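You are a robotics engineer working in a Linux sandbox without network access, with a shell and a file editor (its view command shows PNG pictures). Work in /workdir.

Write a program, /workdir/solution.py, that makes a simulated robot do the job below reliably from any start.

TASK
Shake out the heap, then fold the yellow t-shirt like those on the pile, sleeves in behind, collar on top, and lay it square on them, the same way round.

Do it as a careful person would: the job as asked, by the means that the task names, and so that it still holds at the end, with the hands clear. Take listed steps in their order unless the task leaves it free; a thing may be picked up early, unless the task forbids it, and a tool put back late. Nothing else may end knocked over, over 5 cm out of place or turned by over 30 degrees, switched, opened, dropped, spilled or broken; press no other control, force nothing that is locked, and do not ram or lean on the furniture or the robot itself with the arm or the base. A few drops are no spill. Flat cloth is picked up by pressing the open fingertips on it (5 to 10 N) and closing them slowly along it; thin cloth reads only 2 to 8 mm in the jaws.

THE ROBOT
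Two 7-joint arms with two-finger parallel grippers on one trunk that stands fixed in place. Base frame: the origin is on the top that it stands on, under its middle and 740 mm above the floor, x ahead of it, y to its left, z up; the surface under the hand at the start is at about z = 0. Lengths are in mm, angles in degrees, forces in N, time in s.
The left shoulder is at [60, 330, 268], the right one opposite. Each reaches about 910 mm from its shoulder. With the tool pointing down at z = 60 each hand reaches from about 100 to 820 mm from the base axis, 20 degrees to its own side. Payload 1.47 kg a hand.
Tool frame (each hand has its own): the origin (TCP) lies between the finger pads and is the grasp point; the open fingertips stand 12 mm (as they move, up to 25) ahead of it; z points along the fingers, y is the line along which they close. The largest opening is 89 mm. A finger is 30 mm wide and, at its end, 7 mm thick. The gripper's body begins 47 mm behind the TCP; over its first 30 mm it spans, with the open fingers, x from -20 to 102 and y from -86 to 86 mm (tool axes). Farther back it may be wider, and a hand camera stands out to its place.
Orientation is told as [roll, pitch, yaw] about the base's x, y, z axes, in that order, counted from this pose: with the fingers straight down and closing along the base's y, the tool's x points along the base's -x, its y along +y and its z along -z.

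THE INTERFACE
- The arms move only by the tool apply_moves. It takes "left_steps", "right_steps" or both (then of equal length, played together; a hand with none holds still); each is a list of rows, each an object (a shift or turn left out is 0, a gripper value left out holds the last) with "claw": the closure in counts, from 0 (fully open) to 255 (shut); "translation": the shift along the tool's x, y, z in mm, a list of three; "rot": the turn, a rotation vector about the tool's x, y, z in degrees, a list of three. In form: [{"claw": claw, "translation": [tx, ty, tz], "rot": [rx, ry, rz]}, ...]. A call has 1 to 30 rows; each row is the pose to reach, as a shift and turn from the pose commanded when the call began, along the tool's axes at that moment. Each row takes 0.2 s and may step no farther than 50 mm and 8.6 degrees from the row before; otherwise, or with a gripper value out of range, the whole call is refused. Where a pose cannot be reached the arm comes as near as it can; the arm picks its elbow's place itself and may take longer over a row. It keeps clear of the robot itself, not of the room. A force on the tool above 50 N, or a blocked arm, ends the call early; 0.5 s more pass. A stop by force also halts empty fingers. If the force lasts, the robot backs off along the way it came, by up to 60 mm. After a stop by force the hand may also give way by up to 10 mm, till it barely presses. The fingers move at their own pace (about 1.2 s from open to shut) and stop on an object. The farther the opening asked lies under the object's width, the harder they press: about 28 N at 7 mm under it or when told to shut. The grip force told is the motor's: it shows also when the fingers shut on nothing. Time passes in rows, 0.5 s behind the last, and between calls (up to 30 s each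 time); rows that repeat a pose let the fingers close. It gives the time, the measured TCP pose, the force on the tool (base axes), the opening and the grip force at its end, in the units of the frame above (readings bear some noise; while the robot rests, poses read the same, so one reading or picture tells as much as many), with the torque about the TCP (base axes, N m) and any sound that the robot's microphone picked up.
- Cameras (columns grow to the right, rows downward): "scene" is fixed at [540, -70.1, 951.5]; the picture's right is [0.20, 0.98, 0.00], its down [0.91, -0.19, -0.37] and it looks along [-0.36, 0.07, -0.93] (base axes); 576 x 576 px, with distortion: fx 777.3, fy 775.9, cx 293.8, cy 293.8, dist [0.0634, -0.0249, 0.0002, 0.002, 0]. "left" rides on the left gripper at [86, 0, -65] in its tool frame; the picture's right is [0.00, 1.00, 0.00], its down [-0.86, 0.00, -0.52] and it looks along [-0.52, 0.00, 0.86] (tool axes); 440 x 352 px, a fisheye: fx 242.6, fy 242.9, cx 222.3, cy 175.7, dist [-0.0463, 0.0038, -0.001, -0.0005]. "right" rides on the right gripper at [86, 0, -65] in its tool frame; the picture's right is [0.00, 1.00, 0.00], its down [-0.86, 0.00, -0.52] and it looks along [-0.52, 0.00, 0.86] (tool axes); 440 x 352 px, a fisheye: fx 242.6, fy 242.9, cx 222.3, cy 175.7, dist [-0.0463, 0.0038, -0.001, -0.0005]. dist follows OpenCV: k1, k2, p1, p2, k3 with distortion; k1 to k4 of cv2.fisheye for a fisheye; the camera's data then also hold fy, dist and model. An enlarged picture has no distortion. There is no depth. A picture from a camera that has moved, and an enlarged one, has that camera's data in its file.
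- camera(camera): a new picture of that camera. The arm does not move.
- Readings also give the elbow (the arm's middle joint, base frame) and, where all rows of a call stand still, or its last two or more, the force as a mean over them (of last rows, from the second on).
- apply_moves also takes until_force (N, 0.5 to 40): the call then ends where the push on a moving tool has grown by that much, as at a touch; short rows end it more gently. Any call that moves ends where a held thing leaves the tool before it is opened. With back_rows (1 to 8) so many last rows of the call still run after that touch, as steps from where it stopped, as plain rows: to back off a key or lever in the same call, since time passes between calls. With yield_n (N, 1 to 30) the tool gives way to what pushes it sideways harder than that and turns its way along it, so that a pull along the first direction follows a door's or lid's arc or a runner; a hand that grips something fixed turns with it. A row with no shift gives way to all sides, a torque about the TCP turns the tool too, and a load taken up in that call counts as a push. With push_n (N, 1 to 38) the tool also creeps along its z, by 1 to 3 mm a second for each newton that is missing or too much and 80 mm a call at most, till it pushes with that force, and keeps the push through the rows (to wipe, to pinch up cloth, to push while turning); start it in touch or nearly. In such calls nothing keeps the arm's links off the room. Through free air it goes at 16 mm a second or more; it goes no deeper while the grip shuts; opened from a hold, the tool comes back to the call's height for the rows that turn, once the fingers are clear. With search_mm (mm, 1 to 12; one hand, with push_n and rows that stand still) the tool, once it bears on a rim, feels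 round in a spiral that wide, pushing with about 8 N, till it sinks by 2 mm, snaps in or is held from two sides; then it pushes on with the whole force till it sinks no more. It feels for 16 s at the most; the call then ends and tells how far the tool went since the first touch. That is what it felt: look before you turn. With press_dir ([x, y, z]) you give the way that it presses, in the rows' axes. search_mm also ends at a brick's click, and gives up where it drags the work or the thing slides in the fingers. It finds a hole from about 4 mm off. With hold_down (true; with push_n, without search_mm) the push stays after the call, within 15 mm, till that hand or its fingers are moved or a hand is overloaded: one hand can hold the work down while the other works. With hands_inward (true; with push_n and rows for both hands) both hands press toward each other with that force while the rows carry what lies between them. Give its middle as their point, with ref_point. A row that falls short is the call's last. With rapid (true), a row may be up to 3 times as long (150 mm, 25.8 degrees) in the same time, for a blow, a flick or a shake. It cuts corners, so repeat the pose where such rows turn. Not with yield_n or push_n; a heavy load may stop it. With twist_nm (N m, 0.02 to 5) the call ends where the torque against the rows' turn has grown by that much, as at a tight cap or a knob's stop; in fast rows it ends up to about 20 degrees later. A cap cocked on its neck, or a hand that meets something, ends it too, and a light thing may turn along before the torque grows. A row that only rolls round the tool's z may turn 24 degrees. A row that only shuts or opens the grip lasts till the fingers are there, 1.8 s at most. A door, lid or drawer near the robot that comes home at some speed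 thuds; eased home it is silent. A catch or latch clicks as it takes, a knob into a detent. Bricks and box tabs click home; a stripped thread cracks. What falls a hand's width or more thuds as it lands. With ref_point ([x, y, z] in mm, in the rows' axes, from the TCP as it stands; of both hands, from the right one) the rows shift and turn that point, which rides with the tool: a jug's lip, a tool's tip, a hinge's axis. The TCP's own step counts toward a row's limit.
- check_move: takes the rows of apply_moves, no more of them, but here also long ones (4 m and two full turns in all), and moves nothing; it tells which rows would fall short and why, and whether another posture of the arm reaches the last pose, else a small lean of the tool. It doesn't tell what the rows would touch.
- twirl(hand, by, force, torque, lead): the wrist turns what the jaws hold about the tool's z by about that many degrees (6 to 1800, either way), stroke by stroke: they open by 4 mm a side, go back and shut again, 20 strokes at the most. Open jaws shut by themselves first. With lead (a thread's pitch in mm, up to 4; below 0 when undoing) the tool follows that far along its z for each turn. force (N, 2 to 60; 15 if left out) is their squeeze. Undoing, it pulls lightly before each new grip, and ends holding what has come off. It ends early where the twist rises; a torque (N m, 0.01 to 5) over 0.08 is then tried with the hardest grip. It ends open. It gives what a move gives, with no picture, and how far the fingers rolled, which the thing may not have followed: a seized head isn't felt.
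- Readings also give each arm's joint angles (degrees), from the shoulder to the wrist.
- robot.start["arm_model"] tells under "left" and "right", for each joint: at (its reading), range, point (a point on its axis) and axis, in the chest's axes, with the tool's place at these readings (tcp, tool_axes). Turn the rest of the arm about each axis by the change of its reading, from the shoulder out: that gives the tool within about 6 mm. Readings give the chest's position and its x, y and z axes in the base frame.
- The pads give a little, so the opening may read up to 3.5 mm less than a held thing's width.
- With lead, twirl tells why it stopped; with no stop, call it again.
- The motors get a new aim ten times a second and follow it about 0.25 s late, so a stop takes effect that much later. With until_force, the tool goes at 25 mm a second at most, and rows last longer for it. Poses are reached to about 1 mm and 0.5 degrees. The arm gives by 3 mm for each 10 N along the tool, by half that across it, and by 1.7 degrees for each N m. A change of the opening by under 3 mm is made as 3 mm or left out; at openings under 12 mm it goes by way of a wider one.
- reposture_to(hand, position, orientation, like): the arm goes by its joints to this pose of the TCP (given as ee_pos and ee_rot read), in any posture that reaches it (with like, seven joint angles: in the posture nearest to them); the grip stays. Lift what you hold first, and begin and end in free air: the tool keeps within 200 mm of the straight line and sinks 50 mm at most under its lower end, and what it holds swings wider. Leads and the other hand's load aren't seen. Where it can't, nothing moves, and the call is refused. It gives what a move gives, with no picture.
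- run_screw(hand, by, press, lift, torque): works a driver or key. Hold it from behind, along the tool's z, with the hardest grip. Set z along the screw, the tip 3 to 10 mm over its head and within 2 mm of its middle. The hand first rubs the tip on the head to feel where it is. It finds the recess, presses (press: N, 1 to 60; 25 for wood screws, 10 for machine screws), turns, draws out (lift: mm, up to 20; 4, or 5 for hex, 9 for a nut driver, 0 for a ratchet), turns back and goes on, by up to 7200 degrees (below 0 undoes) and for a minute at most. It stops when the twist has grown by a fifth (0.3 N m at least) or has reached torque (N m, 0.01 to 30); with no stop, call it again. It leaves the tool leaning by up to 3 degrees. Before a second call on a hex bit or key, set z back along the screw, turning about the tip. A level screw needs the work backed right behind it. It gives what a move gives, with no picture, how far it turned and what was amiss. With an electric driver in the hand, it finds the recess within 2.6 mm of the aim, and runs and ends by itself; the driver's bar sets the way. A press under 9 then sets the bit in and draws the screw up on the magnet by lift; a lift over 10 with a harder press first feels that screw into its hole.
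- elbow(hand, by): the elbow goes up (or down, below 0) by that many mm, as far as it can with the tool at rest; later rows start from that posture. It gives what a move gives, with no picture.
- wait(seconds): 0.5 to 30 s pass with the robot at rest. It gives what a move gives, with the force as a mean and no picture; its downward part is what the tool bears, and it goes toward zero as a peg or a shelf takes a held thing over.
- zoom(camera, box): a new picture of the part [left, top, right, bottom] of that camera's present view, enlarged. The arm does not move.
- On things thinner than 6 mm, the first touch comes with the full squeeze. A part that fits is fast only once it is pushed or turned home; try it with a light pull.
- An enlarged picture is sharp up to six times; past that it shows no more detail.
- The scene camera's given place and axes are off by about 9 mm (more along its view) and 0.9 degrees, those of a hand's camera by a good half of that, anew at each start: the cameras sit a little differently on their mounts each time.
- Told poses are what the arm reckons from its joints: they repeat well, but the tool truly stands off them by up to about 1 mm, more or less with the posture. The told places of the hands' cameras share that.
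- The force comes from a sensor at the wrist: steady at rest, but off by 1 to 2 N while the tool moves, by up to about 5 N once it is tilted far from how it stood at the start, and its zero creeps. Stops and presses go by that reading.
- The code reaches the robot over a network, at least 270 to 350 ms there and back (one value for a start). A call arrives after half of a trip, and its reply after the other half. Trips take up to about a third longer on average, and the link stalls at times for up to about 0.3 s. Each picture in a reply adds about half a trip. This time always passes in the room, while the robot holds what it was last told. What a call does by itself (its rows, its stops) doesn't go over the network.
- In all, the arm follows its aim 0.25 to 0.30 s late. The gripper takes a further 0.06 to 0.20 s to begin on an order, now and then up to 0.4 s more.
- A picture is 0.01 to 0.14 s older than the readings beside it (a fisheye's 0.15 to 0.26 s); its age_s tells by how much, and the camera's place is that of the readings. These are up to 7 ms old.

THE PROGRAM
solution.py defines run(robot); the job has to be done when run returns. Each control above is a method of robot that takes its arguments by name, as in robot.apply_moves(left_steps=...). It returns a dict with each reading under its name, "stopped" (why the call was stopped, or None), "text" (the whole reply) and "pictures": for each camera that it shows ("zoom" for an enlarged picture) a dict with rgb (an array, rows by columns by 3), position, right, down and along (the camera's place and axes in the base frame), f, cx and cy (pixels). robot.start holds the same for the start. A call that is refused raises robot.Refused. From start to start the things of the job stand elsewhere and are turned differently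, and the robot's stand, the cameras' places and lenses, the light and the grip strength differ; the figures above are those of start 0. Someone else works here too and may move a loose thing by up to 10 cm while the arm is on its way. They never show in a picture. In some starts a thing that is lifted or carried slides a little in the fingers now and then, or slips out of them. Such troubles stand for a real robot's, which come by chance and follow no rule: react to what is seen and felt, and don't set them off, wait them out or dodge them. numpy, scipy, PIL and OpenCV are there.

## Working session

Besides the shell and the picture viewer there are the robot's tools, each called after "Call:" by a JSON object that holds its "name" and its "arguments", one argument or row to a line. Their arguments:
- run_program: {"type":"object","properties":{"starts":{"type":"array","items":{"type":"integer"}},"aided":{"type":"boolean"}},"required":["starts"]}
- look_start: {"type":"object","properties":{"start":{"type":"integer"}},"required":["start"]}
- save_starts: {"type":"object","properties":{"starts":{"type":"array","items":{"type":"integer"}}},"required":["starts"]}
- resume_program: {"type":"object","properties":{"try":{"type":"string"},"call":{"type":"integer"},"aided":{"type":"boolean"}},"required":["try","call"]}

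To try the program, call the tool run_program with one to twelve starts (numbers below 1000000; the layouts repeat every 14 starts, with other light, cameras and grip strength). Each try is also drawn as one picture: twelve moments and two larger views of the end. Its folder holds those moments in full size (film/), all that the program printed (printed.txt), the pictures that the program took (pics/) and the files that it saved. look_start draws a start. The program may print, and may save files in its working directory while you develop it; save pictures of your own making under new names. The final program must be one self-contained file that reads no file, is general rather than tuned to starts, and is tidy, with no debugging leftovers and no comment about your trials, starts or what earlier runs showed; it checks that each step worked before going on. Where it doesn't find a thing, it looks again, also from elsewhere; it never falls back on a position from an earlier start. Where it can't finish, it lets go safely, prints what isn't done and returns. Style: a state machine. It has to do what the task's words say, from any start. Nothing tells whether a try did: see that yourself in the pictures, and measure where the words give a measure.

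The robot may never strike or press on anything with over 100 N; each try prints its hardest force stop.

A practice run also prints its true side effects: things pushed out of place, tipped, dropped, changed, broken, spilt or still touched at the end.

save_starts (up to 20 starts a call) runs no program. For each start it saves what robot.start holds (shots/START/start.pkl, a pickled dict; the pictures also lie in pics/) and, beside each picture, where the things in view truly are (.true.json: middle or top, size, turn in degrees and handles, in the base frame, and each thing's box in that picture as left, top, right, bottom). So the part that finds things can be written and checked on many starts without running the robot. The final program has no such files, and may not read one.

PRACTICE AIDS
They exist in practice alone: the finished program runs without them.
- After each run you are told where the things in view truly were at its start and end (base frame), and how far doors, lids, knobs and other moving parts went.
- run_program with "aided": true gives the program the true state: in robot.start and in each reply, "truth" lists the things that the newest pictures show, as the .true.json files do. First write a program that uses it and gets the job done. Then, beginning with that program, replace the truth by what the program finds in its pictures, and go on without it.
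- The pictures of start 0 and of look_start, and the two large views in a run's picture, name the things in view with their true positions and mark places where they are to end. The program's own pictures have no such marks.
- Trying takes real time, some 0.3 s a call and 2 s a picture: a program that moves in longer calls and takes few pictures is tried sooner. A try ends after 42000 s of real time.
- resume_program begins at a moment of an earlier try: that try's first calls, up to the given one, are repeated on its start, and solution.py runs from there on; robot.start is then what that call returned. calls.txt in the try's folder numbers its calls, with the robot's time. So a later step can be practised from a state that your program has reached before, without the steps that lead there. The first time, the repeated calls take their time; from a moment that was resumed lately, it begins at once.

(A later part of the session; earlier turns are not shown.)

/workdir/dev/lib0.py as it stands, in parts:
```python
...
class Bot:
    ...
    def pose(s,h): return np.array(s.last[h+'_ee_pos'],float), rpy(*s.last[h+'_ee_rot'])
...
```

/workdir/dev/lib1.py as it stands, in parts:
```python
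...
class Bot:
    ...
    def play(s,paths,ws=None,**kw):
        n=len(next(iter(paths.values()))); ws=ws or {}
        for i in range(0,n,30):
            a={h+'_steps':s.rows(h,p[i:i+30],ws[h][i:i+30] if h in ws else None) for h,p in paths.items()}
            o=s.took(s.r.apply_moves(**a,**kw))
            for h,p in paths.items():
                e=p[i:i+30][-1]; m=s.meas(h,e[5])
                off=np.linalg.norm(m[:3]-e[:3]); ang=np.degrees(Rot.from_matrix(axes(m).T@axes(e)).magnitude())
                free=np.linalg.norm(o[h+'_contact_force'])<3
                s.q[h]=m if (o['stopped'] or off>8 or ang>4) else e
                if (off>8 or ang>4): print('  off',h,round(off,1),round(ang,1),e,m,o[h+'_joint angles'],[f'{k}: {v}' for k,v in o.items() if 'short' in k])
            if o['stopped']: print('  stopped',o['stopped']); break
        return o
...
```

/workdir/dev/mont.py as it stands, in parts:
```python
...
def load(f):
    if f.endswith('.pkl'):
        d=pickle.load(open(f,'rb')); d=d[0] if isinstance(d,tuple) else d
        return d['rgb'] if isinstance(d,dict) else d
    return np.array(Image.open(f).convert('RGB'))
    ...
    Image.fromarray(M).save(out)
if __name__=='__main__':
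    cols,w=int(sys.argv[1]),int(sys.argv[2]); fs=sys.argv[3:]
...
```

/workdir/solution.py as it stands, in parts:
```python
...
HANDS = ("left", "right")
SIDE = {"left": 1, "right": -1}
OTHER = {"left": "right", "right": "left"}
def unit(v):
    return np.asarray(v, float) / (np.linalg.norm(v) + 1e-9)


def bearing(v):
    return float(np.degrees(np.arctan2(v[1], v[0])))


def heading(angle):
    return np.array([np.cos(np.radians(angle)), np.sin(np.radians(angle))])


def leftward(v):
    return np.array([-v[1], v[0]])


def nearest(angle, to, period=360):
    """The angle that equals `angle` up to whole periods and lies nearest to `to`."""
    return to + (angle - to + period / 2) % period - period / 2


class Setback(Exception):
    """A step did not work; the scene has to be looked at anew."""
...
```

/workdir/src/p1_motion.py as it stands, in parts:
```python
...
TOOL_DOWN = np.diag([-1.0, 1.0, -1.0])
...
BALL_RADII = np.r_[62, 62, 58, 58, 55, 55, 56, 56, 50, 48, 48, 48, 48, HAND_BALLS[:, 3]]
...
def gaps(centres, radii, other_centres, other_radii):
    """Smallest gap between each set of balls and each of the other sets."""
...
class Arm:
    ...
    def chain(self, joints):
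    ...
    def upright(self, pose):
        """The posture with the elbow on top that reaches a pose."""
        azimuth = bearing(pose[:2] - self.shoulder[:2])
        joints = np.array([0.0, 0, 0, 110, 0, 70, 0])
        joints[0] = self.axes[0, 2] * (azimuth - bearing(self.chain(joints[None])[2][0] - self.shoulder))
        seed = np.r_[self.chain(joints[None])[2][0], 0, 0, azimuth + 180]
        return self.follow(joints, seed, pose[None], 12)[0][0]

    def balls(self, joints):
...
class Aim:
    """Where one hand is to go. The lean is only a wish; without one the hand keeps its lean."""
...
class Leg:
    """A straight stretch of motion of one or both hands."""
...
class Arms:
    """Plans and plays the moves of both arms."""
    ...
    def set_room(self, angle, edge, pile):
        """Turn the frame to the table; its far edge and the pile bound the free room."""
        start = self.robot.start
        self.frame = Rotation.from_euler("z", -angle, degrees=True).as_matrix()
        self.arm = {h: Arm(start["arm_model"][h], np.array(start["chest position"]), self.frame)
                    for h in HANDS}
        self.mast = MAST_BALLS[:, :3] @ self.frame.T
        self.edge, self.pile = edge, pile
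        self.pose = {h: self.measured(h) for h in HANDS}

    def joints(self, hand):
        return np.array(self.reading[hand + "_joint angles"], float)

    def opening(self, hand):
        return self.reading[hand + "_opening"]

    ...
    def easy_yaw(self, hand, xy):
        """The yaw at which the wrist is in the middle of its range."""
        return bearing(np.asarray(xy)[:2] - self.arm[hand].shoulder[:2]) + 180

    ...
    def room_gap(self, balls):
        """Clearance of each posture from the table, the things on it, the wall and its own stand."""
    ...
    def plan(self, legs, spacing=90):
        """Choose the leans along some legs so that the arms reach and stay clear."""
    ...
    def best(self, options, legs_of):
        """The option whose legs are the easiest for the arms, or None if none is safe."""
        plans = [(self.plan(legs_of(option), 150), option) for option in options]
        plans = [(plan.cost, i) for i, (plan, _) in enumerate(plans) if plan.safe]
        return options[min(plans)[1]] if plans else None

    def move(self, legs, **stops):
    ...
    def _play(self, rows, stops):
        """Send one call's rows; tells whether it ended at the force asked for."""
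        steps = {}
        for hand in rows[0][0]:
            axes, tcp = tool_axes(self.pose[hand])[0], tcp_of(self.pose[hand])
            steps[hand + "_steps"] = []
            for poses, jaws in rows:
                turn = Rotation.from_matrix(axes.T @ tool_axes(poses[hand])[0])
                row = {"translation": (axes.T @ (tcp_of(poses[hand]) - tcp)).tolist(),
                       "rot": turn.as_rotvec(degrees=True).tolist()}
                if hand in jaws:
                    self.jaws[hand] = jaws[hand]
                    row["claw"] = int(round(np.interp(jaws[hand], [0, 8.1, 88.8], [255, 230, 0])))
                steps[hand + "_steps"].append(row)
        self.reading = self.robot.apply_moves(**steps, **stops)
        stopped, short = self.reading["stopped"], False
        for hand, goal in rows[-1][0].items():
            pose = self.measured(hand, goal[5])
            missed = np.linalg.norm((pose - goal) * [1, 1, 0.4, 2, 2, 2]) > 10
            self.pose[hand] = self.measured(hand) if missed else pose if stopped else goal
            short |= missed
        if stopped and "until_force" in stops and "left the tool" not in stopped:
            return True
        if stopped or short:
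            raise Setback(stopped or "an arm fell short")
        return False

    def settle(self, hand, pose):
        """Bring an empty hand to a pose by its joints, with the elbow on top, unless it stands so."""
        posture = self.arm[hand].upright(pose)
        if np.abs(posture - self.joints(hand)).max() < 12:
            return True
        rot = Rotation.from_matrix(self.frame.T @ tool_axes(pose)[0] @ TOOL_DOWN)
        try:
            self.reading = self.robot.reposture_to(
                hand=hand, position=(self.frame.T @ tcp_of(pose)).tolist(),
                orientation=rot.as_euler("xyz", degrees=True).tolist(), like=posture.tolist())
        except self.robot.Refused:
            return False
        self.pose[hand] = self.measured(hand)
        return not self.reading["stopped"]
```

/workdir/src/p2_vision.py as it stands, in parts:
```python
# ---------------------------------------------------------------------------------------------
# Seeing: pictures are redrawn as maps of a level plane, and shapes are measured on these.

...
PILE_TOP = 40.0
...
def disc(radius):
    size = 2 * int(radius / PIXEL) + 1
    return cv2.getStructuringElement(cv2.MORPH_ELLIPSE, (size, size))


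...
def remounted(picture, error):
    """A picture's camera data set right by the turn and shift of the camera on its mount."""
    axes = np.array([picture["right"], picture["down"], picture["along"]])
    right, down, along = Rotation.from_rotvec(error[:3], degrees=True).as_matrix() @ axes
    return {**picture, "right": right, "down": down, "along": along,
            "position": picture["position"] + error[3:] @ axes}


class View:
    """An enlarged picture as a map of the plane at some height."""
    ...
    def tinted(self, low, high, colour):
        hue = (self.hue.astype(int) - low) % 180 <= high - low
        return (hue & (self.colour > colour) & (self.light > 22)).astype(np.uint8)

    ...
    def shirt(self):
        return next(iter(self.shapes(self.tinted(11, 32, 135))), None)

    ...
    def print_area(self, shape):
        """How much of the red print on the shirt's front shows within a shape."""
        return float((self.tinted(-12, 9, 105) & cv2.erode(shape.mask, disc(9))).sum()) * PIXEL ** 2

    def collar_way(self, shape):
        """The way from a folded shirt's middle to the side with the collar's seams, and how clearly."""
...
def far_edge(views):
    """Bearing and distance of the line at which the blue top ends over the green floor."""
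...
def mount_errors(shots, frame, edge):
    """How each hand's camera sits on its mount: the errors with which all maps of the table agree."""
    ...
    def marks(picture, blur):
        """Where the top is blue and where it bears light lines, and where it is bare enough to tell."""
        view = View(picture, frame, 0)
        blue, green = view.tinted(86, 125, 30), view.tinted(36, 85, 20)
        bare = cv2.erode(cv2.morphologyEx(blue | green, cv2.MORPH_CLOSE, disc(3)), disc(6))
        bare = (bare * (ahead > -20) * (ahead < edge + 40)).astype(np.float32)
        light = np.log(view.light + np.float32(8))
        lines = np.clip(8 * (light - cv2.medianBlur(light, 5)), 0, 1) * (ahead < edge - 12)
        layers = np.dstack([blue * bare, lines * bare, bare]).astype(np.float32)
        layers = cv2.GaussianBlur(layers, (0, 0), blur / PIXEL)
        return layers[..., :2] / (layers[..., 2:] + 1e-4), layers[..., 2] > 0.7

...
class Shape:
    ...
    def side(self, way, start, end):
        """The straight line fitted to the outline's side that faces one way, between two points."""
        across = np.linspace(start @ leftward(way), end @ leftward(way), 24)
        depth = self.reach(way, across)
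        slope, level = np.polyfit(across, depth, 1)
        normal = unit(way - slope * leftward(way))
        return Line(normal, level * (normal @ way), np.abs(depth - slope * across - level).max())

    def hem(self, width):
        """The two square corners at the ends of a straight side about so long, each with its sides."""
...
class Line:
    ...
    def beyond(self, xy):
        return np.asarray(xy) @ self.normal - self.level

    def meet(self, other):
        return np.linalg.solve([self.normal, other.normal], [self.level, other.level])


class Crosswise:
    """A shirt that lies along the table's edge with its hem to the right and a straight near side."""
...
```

View /tmp/m0.png

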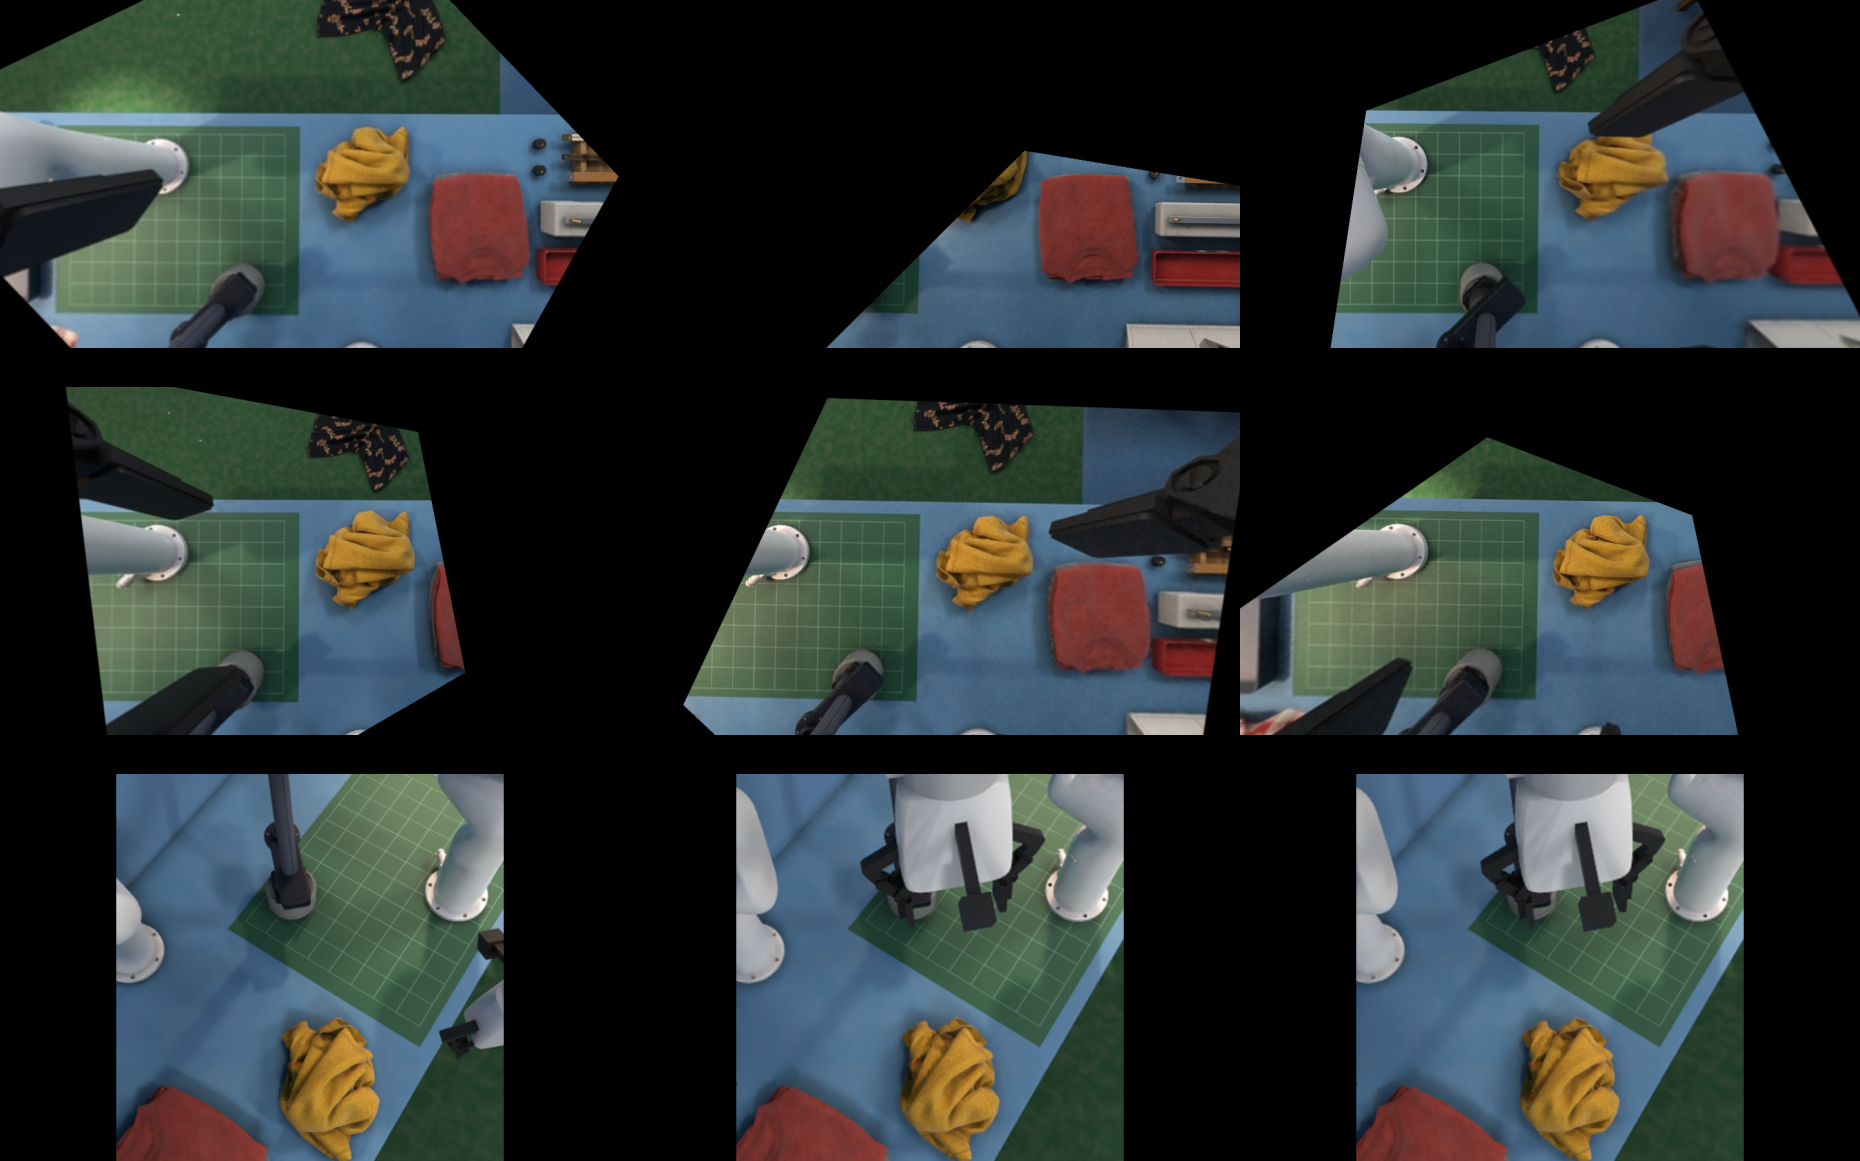

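```bash
cd /workdir && python3 - <<'E'
s=open('src/p2_vision.py').read()
s=s.replace('''        bare = cv2.erode(cv2.morphologyEx(blue | green, cv2.MORPH_CLOSE, disc(3)), disc(6))
        bare = (bare * (ahead > -20) * (ahead < edge + 40)).astype(np.float32)''','''        blue &= view.light > 0.6 * np.median(view.light[blue > 0])
        bare = cv2.erode(cv2.morphologyEx(blue | green, cv2.MORPH_CLOSE, disc(3)), disc(6))
        bare = (bare * (ahead > 75) * (ahead < edge + 40)).astype(np.float32)''')
s=s.replace("view.tinted(86, 125, 30), view.tinted(36, 85, 20)","view.tinted(86, 115, 45), view.tinted(36, 85, 30)")
open('src/p2_vision.py','w').write(s)
s=open('src/p1_motion.py').read()
s=s.replace('''    def settle(self, hand, pose):
        """Bring an empty hand to a pose by its joints, with the elbow on top, unless it stands so."""
        posture = self.arm[hand].upright(pose)
        if np.abs(posture - self.joints(hand)).max() < 12:
            return True
''','''    def swing_gap(self, hand, posture, other_posture):
        """The least clearance while an arm goes to a posture by its joints."""
        way = self.arm[hand].balls(np.linspace(self.joints(hand), posture, 12))
        other = self.arm[OTHER[hand]].balls(other_posture[None])
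        return min(gaps(way, BALL_RADII, other, BALL_RADII)[1:].min(), self.room_gap(way)[1:].min() + 10)

    def settle(self, hand, pose):
        """Bring an empty hand to a pose by its joints, with the elbow on top, unless it stands so."""
        posture = self.arm[hand].upright(pose)
        if np.abs(posture - self.joints(hand)).max() < 12:
            return True
        if self.swing_gap(hand, posture, self.joints(OTHER[hand])) < 0:
            return False
''')
open('src/p1_motion.py','w').write(s)
E
cat > src/p3_task.py <<'E'

# ---------------------------------------------------------------------------------------------
# The job: a state machine. Each state returns the next one.

VIEW_BOX = [60, 0, 380, 270]    # the part of a hand camera's picture that the fingers leave free
CLOTH_TOP = 4.0
HEM_PER_WIDTH = 1.75            # a shirt's width, in widths of a folded one
JAWS = 42.0                     # opening with which a pinch begins
BITE = 25.0                     # how far inside an edge the inner finger lands
CREEP = 1.0
PRESS = 0.3
SLEEVE_OUT = 15.0               # how far outside the side seam's line a sleeve is held
LOOP = 8.0                      # cloth that a fold's bend takes up
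FLAP_LEAN = 25.0
TRAIL_HEIGHTS = [0, 70, 150, 200, 280, 340]     # a hand that drags cloth at such a height ...
TRAIL_GAINS = [0, 18, 72, 107, 181, 240]        # ... draws it so much farther than on the table
FOLD_DRAG_HEIGHT = 130.0
HALF_GRIP = "end"
SIDE_SHAKE = True
CARRY_BITE = 30.0
CARRY_JAWS = 50.0
CARRY_PRESS = 1.0
MOST_STEPS = 40


@dataclass
class Grip:
    """A pinch: the inner finger lands on the spot, the outer one sweeps in from the way outward."""
    spot: object
    out: object
    yaw: float = 0.0


def trail_gain(height):
    return float(np.interp(height, TRAIL_HEIGHTS, TRAIL_GAINS))


class Job:
    def __init__(self, robot):
        self.robot = robot
        self.arms = Arms(robot)
        self.errors = {hand: np.zeros(6) for hand in HANDS}
        self.edge = self.middle = self.fold_line = None
        self.pile = self.collar_way = self.width = self.length = None
        self.view = self.shirt = None
        self.shaken = False
        self.packet_way = None      # from the folded shirt's fold to its collar
        self.tried_tips = []
        self.undone = "the table was not surveyed"

    def run(self):
        state = self.survey
        for _ in range(MOST_STEPS):
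            try:
                state = state()
            except (Setback, self.robot.Refused) as setback:
                print(f"{state.__name__}: {setback}")
                state = self.let_go if state != self.let_go else None
            if state is None:
                break
        print(f"Not done: {self.undone}." if self.undone else "The shirt lies folded on the pile.")

    # Looking

    def picture(self, hand):
        return self.robot.zoom(camera=hand, box=VIEW_BOX)["pictures"]["zoom"]

    def see(self, hand, height=CLOTH_TOP):
        return View(remounted(self.picture(hand), self.errors[hand]), self.arms.frame, height)

    def lookout(self, shift=0):
        return Aim((max(self.edge - 210, 215), self.middle + shift), 440, 180, (15, 0))

    def aside(self, hand, clear_of=None):
        """Where an idle hand waits, out of the view and away from a place."""
        away = 370 if clear_of is None else max(370, SIDE[hand] * (clear_of[1] - self.middle) + 330)
        return Aim((self.edge - 30, self.middle + SIDE[hand] * away), 330, 180)

    def travel(self, aims, jaws=None):
        """Move both hands through the air: together or one after the other, whichever is clearer."""
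        ways = [[Leg(aims, jaws or {})]]
        if not self.arms.plan(ways[0]).worst > 15 and len(aims) == 2:
            for hand in HANDS:
                ways.append([Leg({hand: aims[hand]}, jaws or {}), Leg({OTHER[hand]: aims[OTHER[hand]]})])
                ways.append([Leg({hand: self.aside(hand)}, jaws or {})]
                            + [Leg({h: aims[h]}) for h in (OTHER[hand], hand)])
            ways = [self.arms.best(ways, lambda legs: legs) or ways[0]]
        self.arms.move(ways[0])

    def stand_back(self):
        """Bring the left camera over the work and the right hand out of its view."""
        aims = {"left": self.lookout(10), "right": self.aside("right")}
        self.travel(aims, {hand: 89 for hand in HANDS})
        for hand in HANDS:
            self.arms.settle(hand, self.arms.pose[hand])

    def look_at_pile(self, height=PILE_TOP):
        centre = self.pile.centre
        self.travel({"left": self.aside("left"),
                     "right": Aim(centre + [40, 0], 340, self.arms.easy_yaw("right", centre), (8, 0))},
                    {"right": 89})
        return self.see("right", height)

    def note_pile(self, view):
        pile = view.pile()
        if pile is not None:
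            self.pile = pile
            self.collar_way = view.collar_way(pile)[0]
            self.length = np.ptp(pile.points @ self.collar_way)
            self.width = np.ptp(pile.points @ leftward(self.collar_way))
        return pile is not None

    # Handling cloth

    def approach_legs(self, grips, jaws):
        return [Leg({h: Aim(g.spot + g.out * jaws / 2, z, g.yaw, level=True) for h, g in grips.items()},
                    {h: jaws for h in grips}) for z in (110, 22)]

    def choose_grips(self, pairings, legs_of, jaws=JAWS):
        """Of some ways to share out grips, and the two yaws of each hand, the easiest for the arms."""
        options = []
        for grips in pairings:
            choices = [self.arms.yaws(h, g.spot, g.out) for h, g in grips.items()]
            for yaws in itertools.product(*choices):
                options.append({h: Grip(g.spot, g.out, yaw) for (h, g), yaw in zip(grips.items(), yaws)})
        return self.arms.best(options, lambda grips: self.approach_legs(grips, jaws) + legs_of(grips))

    def pinch(self, grips, jaws=JAWS, creep=None, press=None):
        """Press the open fingertips on the cloth, close them slowly and feel that they hold it."""
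        if grips is None:
            raise Setback("the cloth is out of reach")
        creep = CREEP if creep is None else creep
        press = PRESS if press is None else press
        legs = self.approach_legs(grips, jaws)
        for i, opening in enumerate([*np.linspace(jaws, 0, 5), 0, 0]):
            drawn_back = np.interp(opening, [0, 8, 19, 33, 47, 61], [0.6, 0, -0.3, 0.1, 1.3, 3.9])
            centre = (jaws - creep * (jaws - opening)) / 2 + 0.6 * (i == 5)
            aims = {h: Aim(g.spot + g.out * centre, press - drawn_back, g.yaw, None) for h, g in grips.items()}
            legs.append(Leg(aims, {h: opening for h in grips}, pace=8, rest=int(i == 0)))
        self.arms.move(legs)
        self.check_hold(grips)

    def holds(self, hand):
        return self.arms.jaws[hand] == 0 and self.arms.opening(hand) > 0.9

    def check_hold(self, hands):
        for hand in hands:
            if not self.holds(hand):
                raise Setback(f"the {hand} hand holds no cloth")

    def shifted(self, hands, by, lean=None, **leg):
        """A leg that shifts hands from where they are."""
        poses = {h: self.arms.pose[h] for h in hands}
        return Leg({h: Aim(p[:2] + by[:2], p[2] + by[2], p[5], lean) for h, p in poses.items()}, **leg)

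    def release(self, hands, away=(0, 0)):
        """Open the fingers and draw them off the cloth."""
        opened = self.shifted(hands, [0, 0, 2], jaws={h: 34 for h in hands}, rest=2)
        self.arms.move([opened, self.shifted(hands, [*np.multiply(away, 20), 35], pace=20),
                        self.shifted(hands, [*np.multiply(away, 20), 120], (0, 0))])

    def pair(self, x, z, span, yaws, lean=(0, 0), rise=0, lead=0, **leg):
        """A leg that holds the hands abreast; the left one may be higher or nearer."""
        return Leg({h: Aim((x - lead * (h == "left"), self.middle + SIDE[h] * span / 2),
                           z + rise * (h == "left"), yaws[h], lean) for h in HANDS}, **leg)

    def stretch(self, height, yaws, most, force, rise=0):
        """Draw the hands apart till the cloth between them is taut; tells their distance."""
        self.check_hold(HANDS)
        leg = self.pair(self.edge - 60, height, most, yaws, None, rise, pace=8)
        if not self.arms.move([leg], until_force=force):
            raise Setback("the cloth did not come taut")
        return self.arms.pose["left"][1] - self.arms.pose["right"][1] - 3 * force

    def shake(self, height, span, yaws, rise=0):
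        swings = [(0, 0), (90, -40), (-40, 0), (90, -40), (-40, 0), (0, 0)]
        legs = [self.pair(self.edge - 60 + x, height + z, span, yaws, None, rise, pace=140) for x, z in swings]
        legs[-1].rest = 2
        self.arms.move(legs, rapid=True)
        self.check_hold(HANDS)

    def drag_legs(self, height, span, yaws, x, z, offset=0):
        """Hang the cloth over the table's edge and draw it smooth over that, up to x at height z."""
        return [self.pair(self.edge + 45, height - 60, span, yaws, rise=offset),
                self.pair(self.edge + 45, 170, span, yaws, rise=offset),
                self.pair(self.edge - 90, 80, span, yaws, lead=offset),
                self.pair(x, z, span, yaws, lead=offset, pace=36)]

    def drag_end(self, flat_x):
        """Where hands stop so that cloth lies as if they had drawn it along the table to some x."""
        x = max(flat_x + 20, 170)
        return x, float(np.interp(x - flat_x, TRAIL_GAINS, TRAIL_HEIGHTS))

    # States

    def survey(self):
        """Find the table's far edge and the pile, and set the hands' cameras right."""
        arms = self.arms
        poses = {"left": np.array([320, 0, 420, 15, 0, 180.0]), "right": np.array([500, -380, 340, 0, 0, 180.0])}
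        postures = {h: arms.arm[h].upright(poses[h]) for h in HANDS}
        first = max(HANDS, key=lambda h: min(arms.swing_gap(h, postures[h], arms.joints(OTHER[h])),
                                             arms.swing_gap(OTHER[h], postures[OTHER[h]], postures[h])))
        for hand in (first, OTHER[first]):
            arms.settle(hand, poses[hand])
        for shift in ((0, 0), (60, -90), (60, 110)):
            arms.move([Leg({h: Aim(p[:2] + shift, p[2], p[5], p[3:5]) for h, p in poses.items()})])
            shots = [(hand, self.picture(hand)) for hand in HANDS]
            table = far_edge([View(picture, arms.frame, 0) for _, picture in shots])
            if table is not None:
                arms.set_room(*table, None)
                if any(self.note_pile(View(picture, arms.frame, PILE_TOP)) for _, picture in shots[::-1]):
                    break
                arms.set_room(0.0, None, None)
        else:
            self.undone = "the table's edge or the pile was not found"
            return None
        angle, self.edge = table
        self.lay_out(angle)

        x, y = self.edge - 150, self.middle
        for hand, aim in (("left", Aim((x, y + 90), 330, 250, (0, 15))),
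                          ("left", Aim((x, y + 40), 260, 110, (0, -12))),
                          ("right", Aim((x, y - 30), 380, 250, (5, 14))),
                          ("right", Aim((x, y - 30), 300, 160, (12, -4)))):
            self.travel({hand: aim, OTHER[hand]: self.aside(OTHER[hand])})
            shots.append((hand, self.picture(hand)))
        self.errors = mount_errors(shots, arms.frame, self.edge)
        angle, self.edge = far_edge([View(remounted(picture, self.errors[hand]), np.eye(3), 0)
                                     for hand, picture in shots]) or table
        self.lay_out(angle)
        self.note_pile(self.look_at_pile())
        self.undone = "the shirt is not shaken out and folded"
        return self.assess

    def lay_out(self, angle):
        """Choose the free part of the table on which the shirt is spread and folded."""
        self.arms.set_room(angle, self.edge, self.pile.centre)
        self.middle = max(self.pile.points[:, 1].max() + 255,
                          min(0, self.arms.arm["left"].shoulder[1] - 330))
        self.fold_line = float(np.clip(self.edge - 340, 75, 150))

    def assess(self):
        """Look at the shirt and take the next step that its shape allows."""
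        self.stand_back()
        self.view = self.see("left")
        self.shirt = self.view.shirt()
        if self.shirt is None:
            self.undone = "the yellow shirt was not found"
            return None
        if not self.shaken:
            return self.spread
        if self.packet_way is not None and self.shirt.size.max() < self.length + 70:
            return self.carry
        self.packet_way = None
        if np.ptp(self.shirt.points[:, 1]) > 1.75 * self.length and self.shirt.area > 75000:
            lay = Crosswise(self.shirt)
            if lay.rough < 18 and lay.skew < 10 and lay.length > 1.75 * self.length:
                if lay.width < self.width + 30:
                    return self.fold_in_half
                if self.view.print_area(self.shirt) < 400 and abs(lay.width - 1.375 * self.width) < 40:
                    return self.fold_far_side
                return self.turn_over
        if self.shirt.area > 90000 and self.shirt.hem(HEM_PER_WIDTH * self.width):
            return self.hang_by_hem
        return self.spread

    def let_go(self):
        """Put down what the hands still hold, on the table, and open them."""
        arms = self.arms
        holding = [hand for hand in HANDS if self.holds(hand)]
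        empty = [hand for hand in HANDS if hand not in holding]
        if empty:
            arms.move([self.shifted(empty, [0, 0, 1], jaws={h: 40 for h in empty}, rest=2)])
            arms.move([Leg({h: Aim(arms.pose[h][:2], max(arms.pose[h][2], 130), arms.pose[h][5])
                            for h in empty})])
        if holding and any(arms.pose[h][2] > 70 for h in holding):
            if empty:
                self.travel({empty[0]: self.aside(empty[0])})
            spots = {h: self.middle + SIDE[h] * 140 * (len(holding) - 1) for h in holding}
            arms.move([Leg({h: Aim((x, spots[h]), z, arms.pose[h][5]) for h in holding})
                       for x, z in ((self.edge - 40, 480), (self.edge - 130, 480), (self.edge - 280, 90))])
        if holding:
            self.release(holding)
        return self.assess

    def spread(self):
        """Draw the heap out by one tip, take the other end too, shake it and lay it down."""
        arms, x = self.arms, self.edge - 170

        def trail_legs(grips):
            (hand, grip), = grips.items()
            over = (grip.spot + self.shirt.centre) / 2
            stops = [(grip.spot, 120), (over, 270), ((x, self.middle - SIDE[hand] * 60), 520),
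                     ((x, self.middle - SIDE[hand] * 80), 400), ((x, self.middle + SIDE[hand] * 240), 120)]
            return [Leg({hand: Aim(xy, z, grip.yaw)}) for xy, z in stops]

        tips = [t for t in self.shirt.tips() if t.xy[0] < self.edge + 5]
        tips.sort(key=lambda t: sum(np.linalg.norm(t.xy - old) < 30 for old in self.tried_tips))
        for tip, hand in itertools.product(tips, HANDS):
            other = OTHER[hand]
            self.travel({other: self.aside(other, tip.xy)})
            first = self.choose_grips([{hand: Grip(tip.xy - 48 * tip.way, tip.way)}], trail_legs, 50)
            if first:
                self.tried_tips.append(tip.xy)
                break
        else:
            raise Setback("no tip of the shirt is within reach")
        self.pinch(first, 50, 0)
        arms.move(trail_legs(first))
        self.check_hold(first)

        watch = self.lookout(-SIDE[hand] * 130)
        watch.z = 400
        self.travel({other: watch}, {other: 89})
        trail = self.see(other).shirt()
        if trail is None:
            raise Setback("the shirt's loose end is not in view")
        end = trail.points[np.argmin(SIDE[hand] * trail.points[:, 1])]
        way = unit(end - trail.points[np.linalg.norm(trail.points - end, axis=1) < 50].mean(0))

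        def yaws_of(grips):
            return {hand: first[hand].yaw, other: grips[other].yaw}

        def lay_legs(span, yaws):
            stop, height = self.drag_end(self.edge - 390)
            return self.drag_legs(480, span, yaws, stop, height) + [self.pair(stop, 30, span, yaws)]

        def lift_legs(grips):
            return [Leg({other: Aim(grips[other].spot, 120, grips[other].yaw)}),
                    self.pair(self.edge - 60, 480, 300, yaws_of(grips))]

        second = self.choose_grips([{other: Grip(end - 45 * way, way)}],
                                   lambda grips: lift_legs(grips) + lay_legs(440, yaws_of(grips)), 50)
        self.pinch(second, 50, 0)
        yaws = yaws_of(second)
        arms.move(lift_legs(second))
        span = self.stretch(480, yaws, 620, 4)
        self.shake(480, span, yaws)
        self.shaken = True
        arms.move(lay_legs(span, yaws))
        self.release(HANDS)
        return self.assess

    def hang_by_hem(self):
        """Shake the shirt by its hem, lay its top flat, and take it by one side's two ends."""
        arms = self.arms
        a, b, out = self.shirt.hem(HEM_PER_WIDTH * self.width)
        if (a - b) @ leftward(out) * out[0] < 0:
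            a, b = b, a
        along, span = unit(a - b), np.linalg.norm(a - b) - 2 * BITE + 4
        stop, height = self.drag_end(self.edge - 445)

        def yaws_of(grips):
            turn = nearest(90 - bearing(grips["left"].out), 0)
            return {h: grips[h].yaw + turn for h in HANDS}

        def lift_legs(grips):
            return [Leg({h: Aim(g.spot, 120, g.yaw) for h, g in grips.items()}),
                    self.pair(self.edge - 60, 490, span, yaws_of(grips))]

        def lay_legs(grips):
            return (self.drag_legs(490, span, yaws_of(grips), stop, height)
                    + [self.pair(stop, 130, span, yaws_of(grips))])

        ends = Grip(a - BITE * along - 19 * out, along), Grip(b + BITE * along - 19 * out, -along)
        grips = self.choose_grips(
            [dict(zip(HANDS, ends))],
            lambda grips: lift_legs(grips) + lay_legs(grips) + [Leg({"right": Aim(
                (stop + 20, self.middle - 200), 130, yaws_of(grips)["right"] + 90)})])
        self.pinch(grips)
        arms.move(lift_legs(grips))
        self.shake(490, span, yaws_of(grips))
        arms.move(lay_legs(grips))
        self.release(["left"])
        self.check_hold(["right"])

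        self.travel({"left": self.lookout(40)}, {"left": 89})
        top = self.see("left").shirt()
        corner = arms.pose["right"].copy()
        sleeve = top and self.sleeve_grip(top, Line(np.array([0, -1.0]), BITE - corner[1]), np.array([1.0, 0]))
        if sleeve is None:
            raise Setback("the sleeve was not found")

        def turn_legs(grips):
            yaws = {"left": grips["left"].yaw, "right": corner[5]}
            half = {"left": ((self.edge - 10, self.middle + 50), 330),
                    "right": ((self.edge - 240, self.middle - 160), 310)}
            return [Leg({"left": Aim(sleeve.spot, 130, yaws["left"])}),
                    Leg({h: Aim(*half[h], yaws[h] + 45) for h in HANDS}),
                    self.pair(self.edge - 60, 440, 340, {h: yaws[h] + 90 for h in HANDS}, rise=BITE + SLEEVE_OUT)]

        grips = self.choose_grips([{"left": sleeve}], lambda grips: turn_legs(grips) + self.side_lay_legs(
            390, {"left": grips["left"].yaw + 90, "right": corner[5] + 90}))
        self.pinch(grips)
        arms.move(turn_legs(grips))
        return self.lay_and_fold_near_side

    def sleeve_grip(self, shape, seam, up):
        """The grip on a sleeve's upper edge, a little outside the line of the side seam."""
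        turn = np.sign(leftward(up) @ seam.normal)
        top = (shape.points @ up).max()
        for outside in np.arange(SLEEVE_OUT, -26, -10):
            line = seam.shifted(outside)
            across = line.meet(Line(up, top - 60)) @ leftward(up)
            reach = shape.reach(up, [across, across + 8 * turn]).min()
            spot = line.meet(Line(up, reach - 16))
            if reach > top - 110 and spot[0] < self.edge - 8:
                return Grip(spot, seam.normal)
        return None

    def turn_over(self):
        """Take the shirt by its far side, to lay it down again with the other face up."""
        lay = Crosswise(self.shirt)
        sleeve = self.sleeve_grip(self.shirt, lay.far, lay.axis)
        if sleeve is None:
            return self.spread
        corner = Grip(lay.far.shifted(-BITE).meet(lay.hem.shifted(-19)), lay.out)

        def yaws_of(grips):
            return {h: g.yaw - bearing(lay.out) for h, g in grips.items()}

        def lift_legs(grips):
            return [Leg({h: Aim(g.spot, 120, g.yaw) for h, g in grips.items()}),
                    self.pair(self.edge - 60, 440, 360, yaws_of(grips), rise=BITE + SLEEVE_OUT)]

        grips = self.choose_grips([{"left": sleeve, "right": corner}],
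                                  lambda grips: lift_legs(grips) + self.side_lay_legs(390, yaws_of(grips)))
        self.pinch(grips)
        self.arms.move(lift_legs(grips))
        return self.lay_and_fold_near_side

    def side_lay_legs(self, span, yaws):
        offset = BITE + SLEEVE_OUT
        flap = (HEM_PER_WIDTH - 1) / 2 * self.width - BITE
        x = self.fold_line - flap + trail_gain(FOLD_DRAG_HEIGHT)
        end = self.fold_line + flap - LOOP
        return self.drag_legs(440, span, yaws, x, FOLD_DRAG_HEIGHT, offset) + [
            self.pair((x + end) / 2, 45, span, yaws, (-FLAP_LEAN / 2, 0), rise=offset * 0.7, pace=25),
            self.pair(end, 12, span, yaws, (-FLAP_LEAN, 0), lead=-offset, pace=20)]

    def lay_and_fold_near_side(self):
        """Draw the shirt that hangs by its side onto the table, and fold that side back over it."""
        yaws = {h: self.arms.pose[h][5] for h in HANDS}
        span = self.stretch(440, yaws, 470, 2.5, BITE + SLEEVE_OUT)
        if SIDE_SHAKE:
            self.shake(440, span, yaws, BITE + SLEEVE_OUT)
        self.arms.move(self.side_lay_legs(span, yaws))
        self.check_hold(HANDS)
        self.release(HANDS, (1, 0))
        return self.assess

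    def fold_legs(self, grips, line, shift, height):
        """Carry the grips over a line and down on its other side."""
        legs = []
        for angle in (40, 90, 135, 180):
            aims = {}
            for hand, grip in grips.items():
                radius = line.beyond(grip.spot)
                xy = grip.spot + shift + line.normal * (radius * (np.cos(np.radians(angle)) - 1) + LOOP * angle / 180)
                z = 0.75 * radius * np.sin(np.radians(angle)) + height * angle / 180
                aims[hand] = Aim(xy, z, grip.yaw, line.normal * FLAP_LEAN * max(angle / 90 - 1, 0))
            legs.append(Leg(aims, pace=28))
        return legs

    def fold_far_side(self):
        """Fold the far side and its sleeve onto the back."""
        lay = Crosswise(self.shirt)
        sleeve = self.sleeve_grip(self.shirt, lay.far, lay.axis)
        if sleeve is None:
            return self.turn_over
        corner = Grip(lay.far.shifted(-BITE).meet(lay.hem.shifted(-19)), lay.out)
        line = Line(lay.out, self.width - lay.near.level)
        shift = lay.out * (1 - CREEP) * JAWS / 2
        grips = self.choose_grips([{"left": sleeve, "right": corner}],
                                  lambda grips: self.fold_legs(grips, line, shift, 12))
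        self.pinch(grips)
        self.arms.move(self.fold_legs(grips, line, shift, 12))
        self.check_hold(HANDS)
        self.release(HANDS, -lay.out)
        return self.assess

    def fold_in_half(self):
        """Fold the hem up onto the shoulders."""
        lay = Crosswise(self.shirt)
        line = Line(-lay.axis, -(lay.top - lay.length / 2 - 10))
        if HALF_GRIP == "end":
            near, far = (Grip(lay.hem.shifted(-BITE).meet(side.shifted(-26)), -lay.axis) for side in (lay.near, lay.far))
        elif HALF_GRIP == "side":
            near, far = (Grip(lay.hem.shifted(-19).meet(side.shifted(-BITE)), side.normal) for side in (lay.near, lay.far))
        else:
            near, far = (Grip(lay.hem.shifted(-26).meet(side.shifted(-26)), unit(side.normal - lay.axis)) for side in (lay.near, lay.far))
        shift = -lay.axis * (1 - CREEP) * JAWS / 2 * (HALF_GRIP == "end")
        grips = self.choose_grips([{"left": far, "right": near}, {"left": near, "right": far}],
                                  lambda grips: self.fold_legs(grips, line, shift, 20))
        self.pinch(grips, press=PRESS + 0.7)
        self.arms.move(self.fold_legs(grips, line, shift, 20))
        self.check_hold(HANDS)
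        self.release(HANDS, lay.axis)
        self.packet_way = lay.axis
        return self.assess

    def carry(self):
        """Lift the folded shirt by its fold and lay it on the pile, collar up."""
        packet = self.shirt
        way = heading(nearest(packet.angle, bearing(self.packet_way), 90))
        depth = packet.points @ way
        length = np.ptp(depth)
        spot = packet.centre + way * (depth.min() + CARRY_BITE - packet.centre @ way)
        self.undone = "the folded shirt is not on the pile"
        self.note_pile(self.look_at_pile())
        collar, hang = self.collar_way, length - CARRY_BITE
        turn = nearest(bearing(collar) - bearing(-way), 0)
        end = self.pile.centre - collar * (length / 2 - CARRY_BITE + 4)

        def lift_legs(grips):
            yaw = grips["right"].yaw
            legs = [Leg({"right": Aim(spot + way * hang * (1 - np.cos(a)), hang * np.sin(a) * 1.05, yaw)}, pace=30)
                    for a in np.radians([30, 60, 85])]
            high = PILE_TOP + hang + 35
            return legs + [Leg({"right": Aim(spot + way * hang * 0.8, high, yaw)}, pace=30),
                           Leg({"right": Aim(end + collar * (hang + 5), high, yaw + turn, collar * 15)}, pace=30, rest=2)]

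        def lay_legs(grips):
            yaw = grips["right"].yaw + turn
            stops = [(hang + 5, hang + 12, 15), (0.75 * hang, 0.9 * hang, 25), (0.3 * hang, 0.55 * hang, 35),
                     (0.07 * hang, 0.25 * hang, 35), (0, 8, 35)]
            return [Leg({"right": Aim(end + collar * back, PILE_TOP + z, yaw, collar * lean)}, pace=22)
                    for back, z, lean in stops]

        grips = self.choose_grips([{"right": Grip(spot, -way)}],
                                  lambda grips: lift_legs(grips) + lay_legs(grips), CARRY_JAWS)
        self.pinch(grips, CARRY_JAWS, press=CARRY_PRESS)
        self.arms.move(lift_legs(grips))
        self.check_hold(grips)
        self.see("right", PILE_TOP)
        self.arms.move(lay_legs(grips))
        self.release(["right"], -collar)
        return self.inspect

    def inspect(self):
        self.look_at_pile(PILE_TOP + 15)
        self.undone = None
        return None


def run(robot):
    Job(robot).run()
E
cat > dev/hook.py <<'E'

# ---- dev hook ----
import os as _os,sys as _sys,pickle as _pk,time as _time,traceback as _tb
np.set_printoptions(precision=1,suppress=True,linewidth=220)
class Spy:
    def __init__(s,r): s._r=r; s.start=r.start; s.Refused=r.Refused; s.n=0; s.t0=_time.time(); s.k=0; s.job=None; s.state=''; s.truth=None
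    def _log(s,name,o):
        s.n+=1
        if o.get('truth'): s.truth=o['truth']
        if 'left_ee_pos' in o and name not in('zoom','camera'):
            f=lambda h:f"{h[0]} {np.round(o[h+'_ee_pos']).astype(int).tolist()} F{np.round(o[h+'_contact_force']).astype(int).tolist()} o{o[h+'_opening']}"
            print(f"   #{s.n} t={o['time_s']} [{_time.time()-s.t0:.0f}] {name[:5]} {f('left')} {f('right')}",(o['stopped'] or '')[:110])
        return o
    def __getattr__(s,name):
        return lambda **k: s._log(name,getattr(s._r,name)(**k))
    def zoom(s,**k):
        o=s._log('zoom',s._r.zoom(**k)); j=s.job
        if j.edge is not None and j.errors['left'].any():
            s.k+=1; h=k['camera']; name=f"v{s.k:02d}_{s.state}"
            T={x['name']:x for x in s.truth or []}
            _pk.dump(dict(pic=remounted(o['pictures']['zoom'],j.errors[h]),frame=j.arms.frame,edge=j.edge,truth=T,call=s.n,pose=dict(j.arms.pose),mem=mem(j)),open(name+'.pkl','wb'))
            y=T.get('yellow t-shirt'); print(f'   #{s.n} pic',name,y and (np.int_(y['own_corners']).tolist(),y['neck'],y['lies_open'],y['top_z']))
        return o
def mem(j):
    return dict(errors=j.errors,edge=j.edge,middle=j.middle,fold_line=j.fold_line,angle=-bearing(j.arms.frame[:2,0]),pile=j.pile.pixels,collar_way=j.collar_way,width=j.width,length=j.length,shaken=j.shaken,packet_way=j.packet_way)
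def _wrap(name):
    f=getattr(Job,name)
    def g(self):
        self.robot.state=name; print('==',name)
        if name in STOP_AT: self.undone='dev stop'; return None
        r=f(self)
        if name=='survey' and r: print('   edge',round(self.edge),'mid',round(self.middle),'pile',self.pile.centre,round(self.width),round(self.length),self.collar_way,self.errors)
        if name=='assess' and self.shirt is not None:
            s=self.shirt; print('   shape',int(s.area),s.centre,s.size,'fill %.2f'%s.fill,'print',int(self.view.print_area(s)),[round(float(t.cover),2) for t in s.tips()][:4])
            try:
                l=Crosswise(s); print('   cross w %.0f len %.0f skew %.1f rough %.0f/%.0f/%.0f near %.0f ang %.1f'%(l.width,l.length,l.skew,l.near.rough,l.far.rough,l.hem.rough,-l.near.level,bearing(l.out)))
            except Exception as e: pass
        if self.arms.reading['time_s']>TIME_LIMIT and name=='assess': self.undone='dev time limit'; return None
        return r
    g.__name__=name; setattr(Job,name,g)
STOP_AT=(); TIME_LIMIT=330; VARIANTS={}
for _n in [n for n in('survey','assess','let_go','spread','hang_by_hem','turn_over','lay_and_fold_near_side','fold_far_side','fold_in_half','carry','inspect','nudge','tug','search') if hasattr(Job,n)]: _wrap(_n)
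_move=Arms.move
def _mv(self,legs,**k):
    try: return _move(self,legs,**k)
    except Setback as e:
        p=self.plan(legs); print('   !! move',e,'worst %.0f'%p.worst,self.pose,[self.joints(h) for h in HANDS],[(h,a) for l in legs[-1:] for h,a in l.aims.items()]); raise
Arms.move=_mv
def run(robot):
    if not hasattr(robot,'mock'):
        _sys.stdout=open('log.txt','w',buffering=1)
        S=int(_os.getcwd().split('start')[-1].split('_')[0])
        globals().update(VARIANTS.get(S,{})); print('start',S,VARIANTS.get(S))
    spy=Spy(robot); spy.job=Job(spy)
    if hasattr(robot,'mock'): robot.spy=spy
    try: spy.job.run()
    except Exception: _tb.print_exc(file=_sys.stdout)
E
cat > dev/mock.py <<'E'
"kinematic mock with scripted cloth outlines, to catch bugs and check reach"
import pickle,sys,os,time
src=open(os.environ.get('SRC','/workdir/solution.py')).read(); exec(src)
LAY={0:(45,403,(143,-528),185,(265,-276)),1:(0,503,(256,-484),177,(369,-226)),3:(0,503,(281,-333),179,(359,-59)),4:(0,503,(285,-330),186,(360,-55)),6:(0,503,(264,-434),176,(313,-166)),7:(0,453,(172,-569),188,(311,-318)),8:(0,453,(198,-584),179,(269,-308)),10:(0,503,(296,-334),179,(344,-24)),11:(0,453,(216,-575),184,(303,-295)),12:(0,503,(320,-339),172,(386,-54))}
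HALF=np.array([(0,177),(290,177),(295,215),(375,260),(435,138),(465,75),(465,0)],float); SHIRT=np.vstack([HALF,HALF[::-1]*[1,-1]])
HEAP=np.array([(118,-62),(80,30),(10,95),(-22,104),(-60,50),(-80,20),(-119,0),(-100,-30),(-50,-70),(30,-95),(70,-80)],float)
class Mock:
    mock=True
    class Refused(Exception): pass
    def __init__(s,S,flip=False):
        s.start=pickle.load(open(f'/workdir/shots/{S}/start.pkl','rb')); s.L=LAY[S]; s.A=Arms(s); s.j={h:s.A.joints(h) for h in HANDS}; s.t=0; s.o={h:88. for h in HANDS}; s.done=[]; s.flip=flip
        s.B=Arms(s); s.B.set_room(s.L[0],s.L[1],np.array(s.L[2])); s.low=(99,'');s.lean={}
    def read(s,stopped=None):
        r={'time_s':round(s.t,1),'stopped':stopped}
        for h in HANDS:
            _,_,tip,R=s.A.arm[h].chain(s.j[h][None]); r[h+'_ee_pos']=tip[0]-25*R[0][:,2]; r[h+'_ee_rot']=Rotation.from_matrix(R[0]@TOOL_DOWN).as_euler('xyz',degrees=True)
            r[h+'_joint angles']=s.j[h]; r[h+'_opening']=max(s.o[h],3.); r[h+'_contact_force']=[0,0,0]
        return r
    def watch(s):
        b={h:s.B.arm[h].balls(s.j[h][None]) for h in HANDS}; st=s.spy.state
        g=[gaps(b['left'],BALL_RADII,b['right'],BALL_RADII)[0,0]]+[s.B.room_gap(b[h])[0] for h in HANDS]
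        ln=[np.degrees(np.arccos(-s.A.arm[h].chain(s.j[h][None])[3][0][2,2].clip(-1,1))) for h in HANDS]
        e=s.lean.setdefault(st,[99,99,99,0,0]); s.lean[st]=[min(a,int(x)) for a,x in zip(e,g)]+[max(a,int(x)) for a,x in zip(e[3:],ln)]
    def apply_moves(s,rapid=False,until_force=None,**k):
        base={h:s.A.arm[h].chain(s.j[h][None])[2:] for h in HANDS}; n=len(next(iter(k.values()))); assert n<=30; prev={h:(np.zeros(3),np.zeros(3)) for h in HANDS}
        for i in range(n):
            for key,rows in k.items():
                h=key[:-6]; row=rows[i]; R0=base[h][1][0]; t=np.array(row['translation']); rv=np.array(row['rot'])
                da=np.degrees((Rotation.from_rotvec(prev[h][1],degrees=True).inv()*Rotation.from_rotvec(rv,degrees=True)).magnitude())
                if np.linalg.norm(t-prev[h][0])>50*(3 if rapid else 1) or da>8.6*(3 if rapid else 1): raise s.Refused(f'row too long {np.linalg.norm(t-prev[h][0])} {da}')
                prev[h]=(t,rv); R=R0@Rotation.from_rotvec(rv,degrees=True).as_matrix(); tip=base[h][0][0]-25*R0[:,2]+R0@t+25*R[:,2]
                for it in range(4):
                    P,ax,p,Rc=s.A.arm[h].chain(s.j[h][None]); e=np.r_[(tip-p[0])/300,Rotation.from_matrix(R@Rc[0].T).as_rotvec()]
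                    J=np.c_[np.cross(ax[0],p[0]-P[0])/300,ax[0]].T; s.j[h]=s.j[h]+np.degrees(np.linalg.pinv(J,1e-3)@e)*(.5 if it==0 else 1)
                    lim=np.array(s.start['arm_model'][h]['range']); s.j[h]=np.clip(s.j[h],lim[:,0],lim[:,1])
                if 'claw' in row: s.o[h]=88.8*(1-row['claw']/255)
            s.t+=.2; s.watch()
            if until_force and i>=(9 if s.spy.state=='spread' else 3): s.t+=.85; return s.read('touch')
        s.t+=.85; return s.read()
    def reposture_to(s,hand,position,orientation,like):
        a=s.j[hand].copy()
        for f in np.linspace(0,1,10): s.j[hand]=a+f*(np.array(like)-a); s.watch()
        s.t+=3; return s.read()
    def zoom(s,camera,box):
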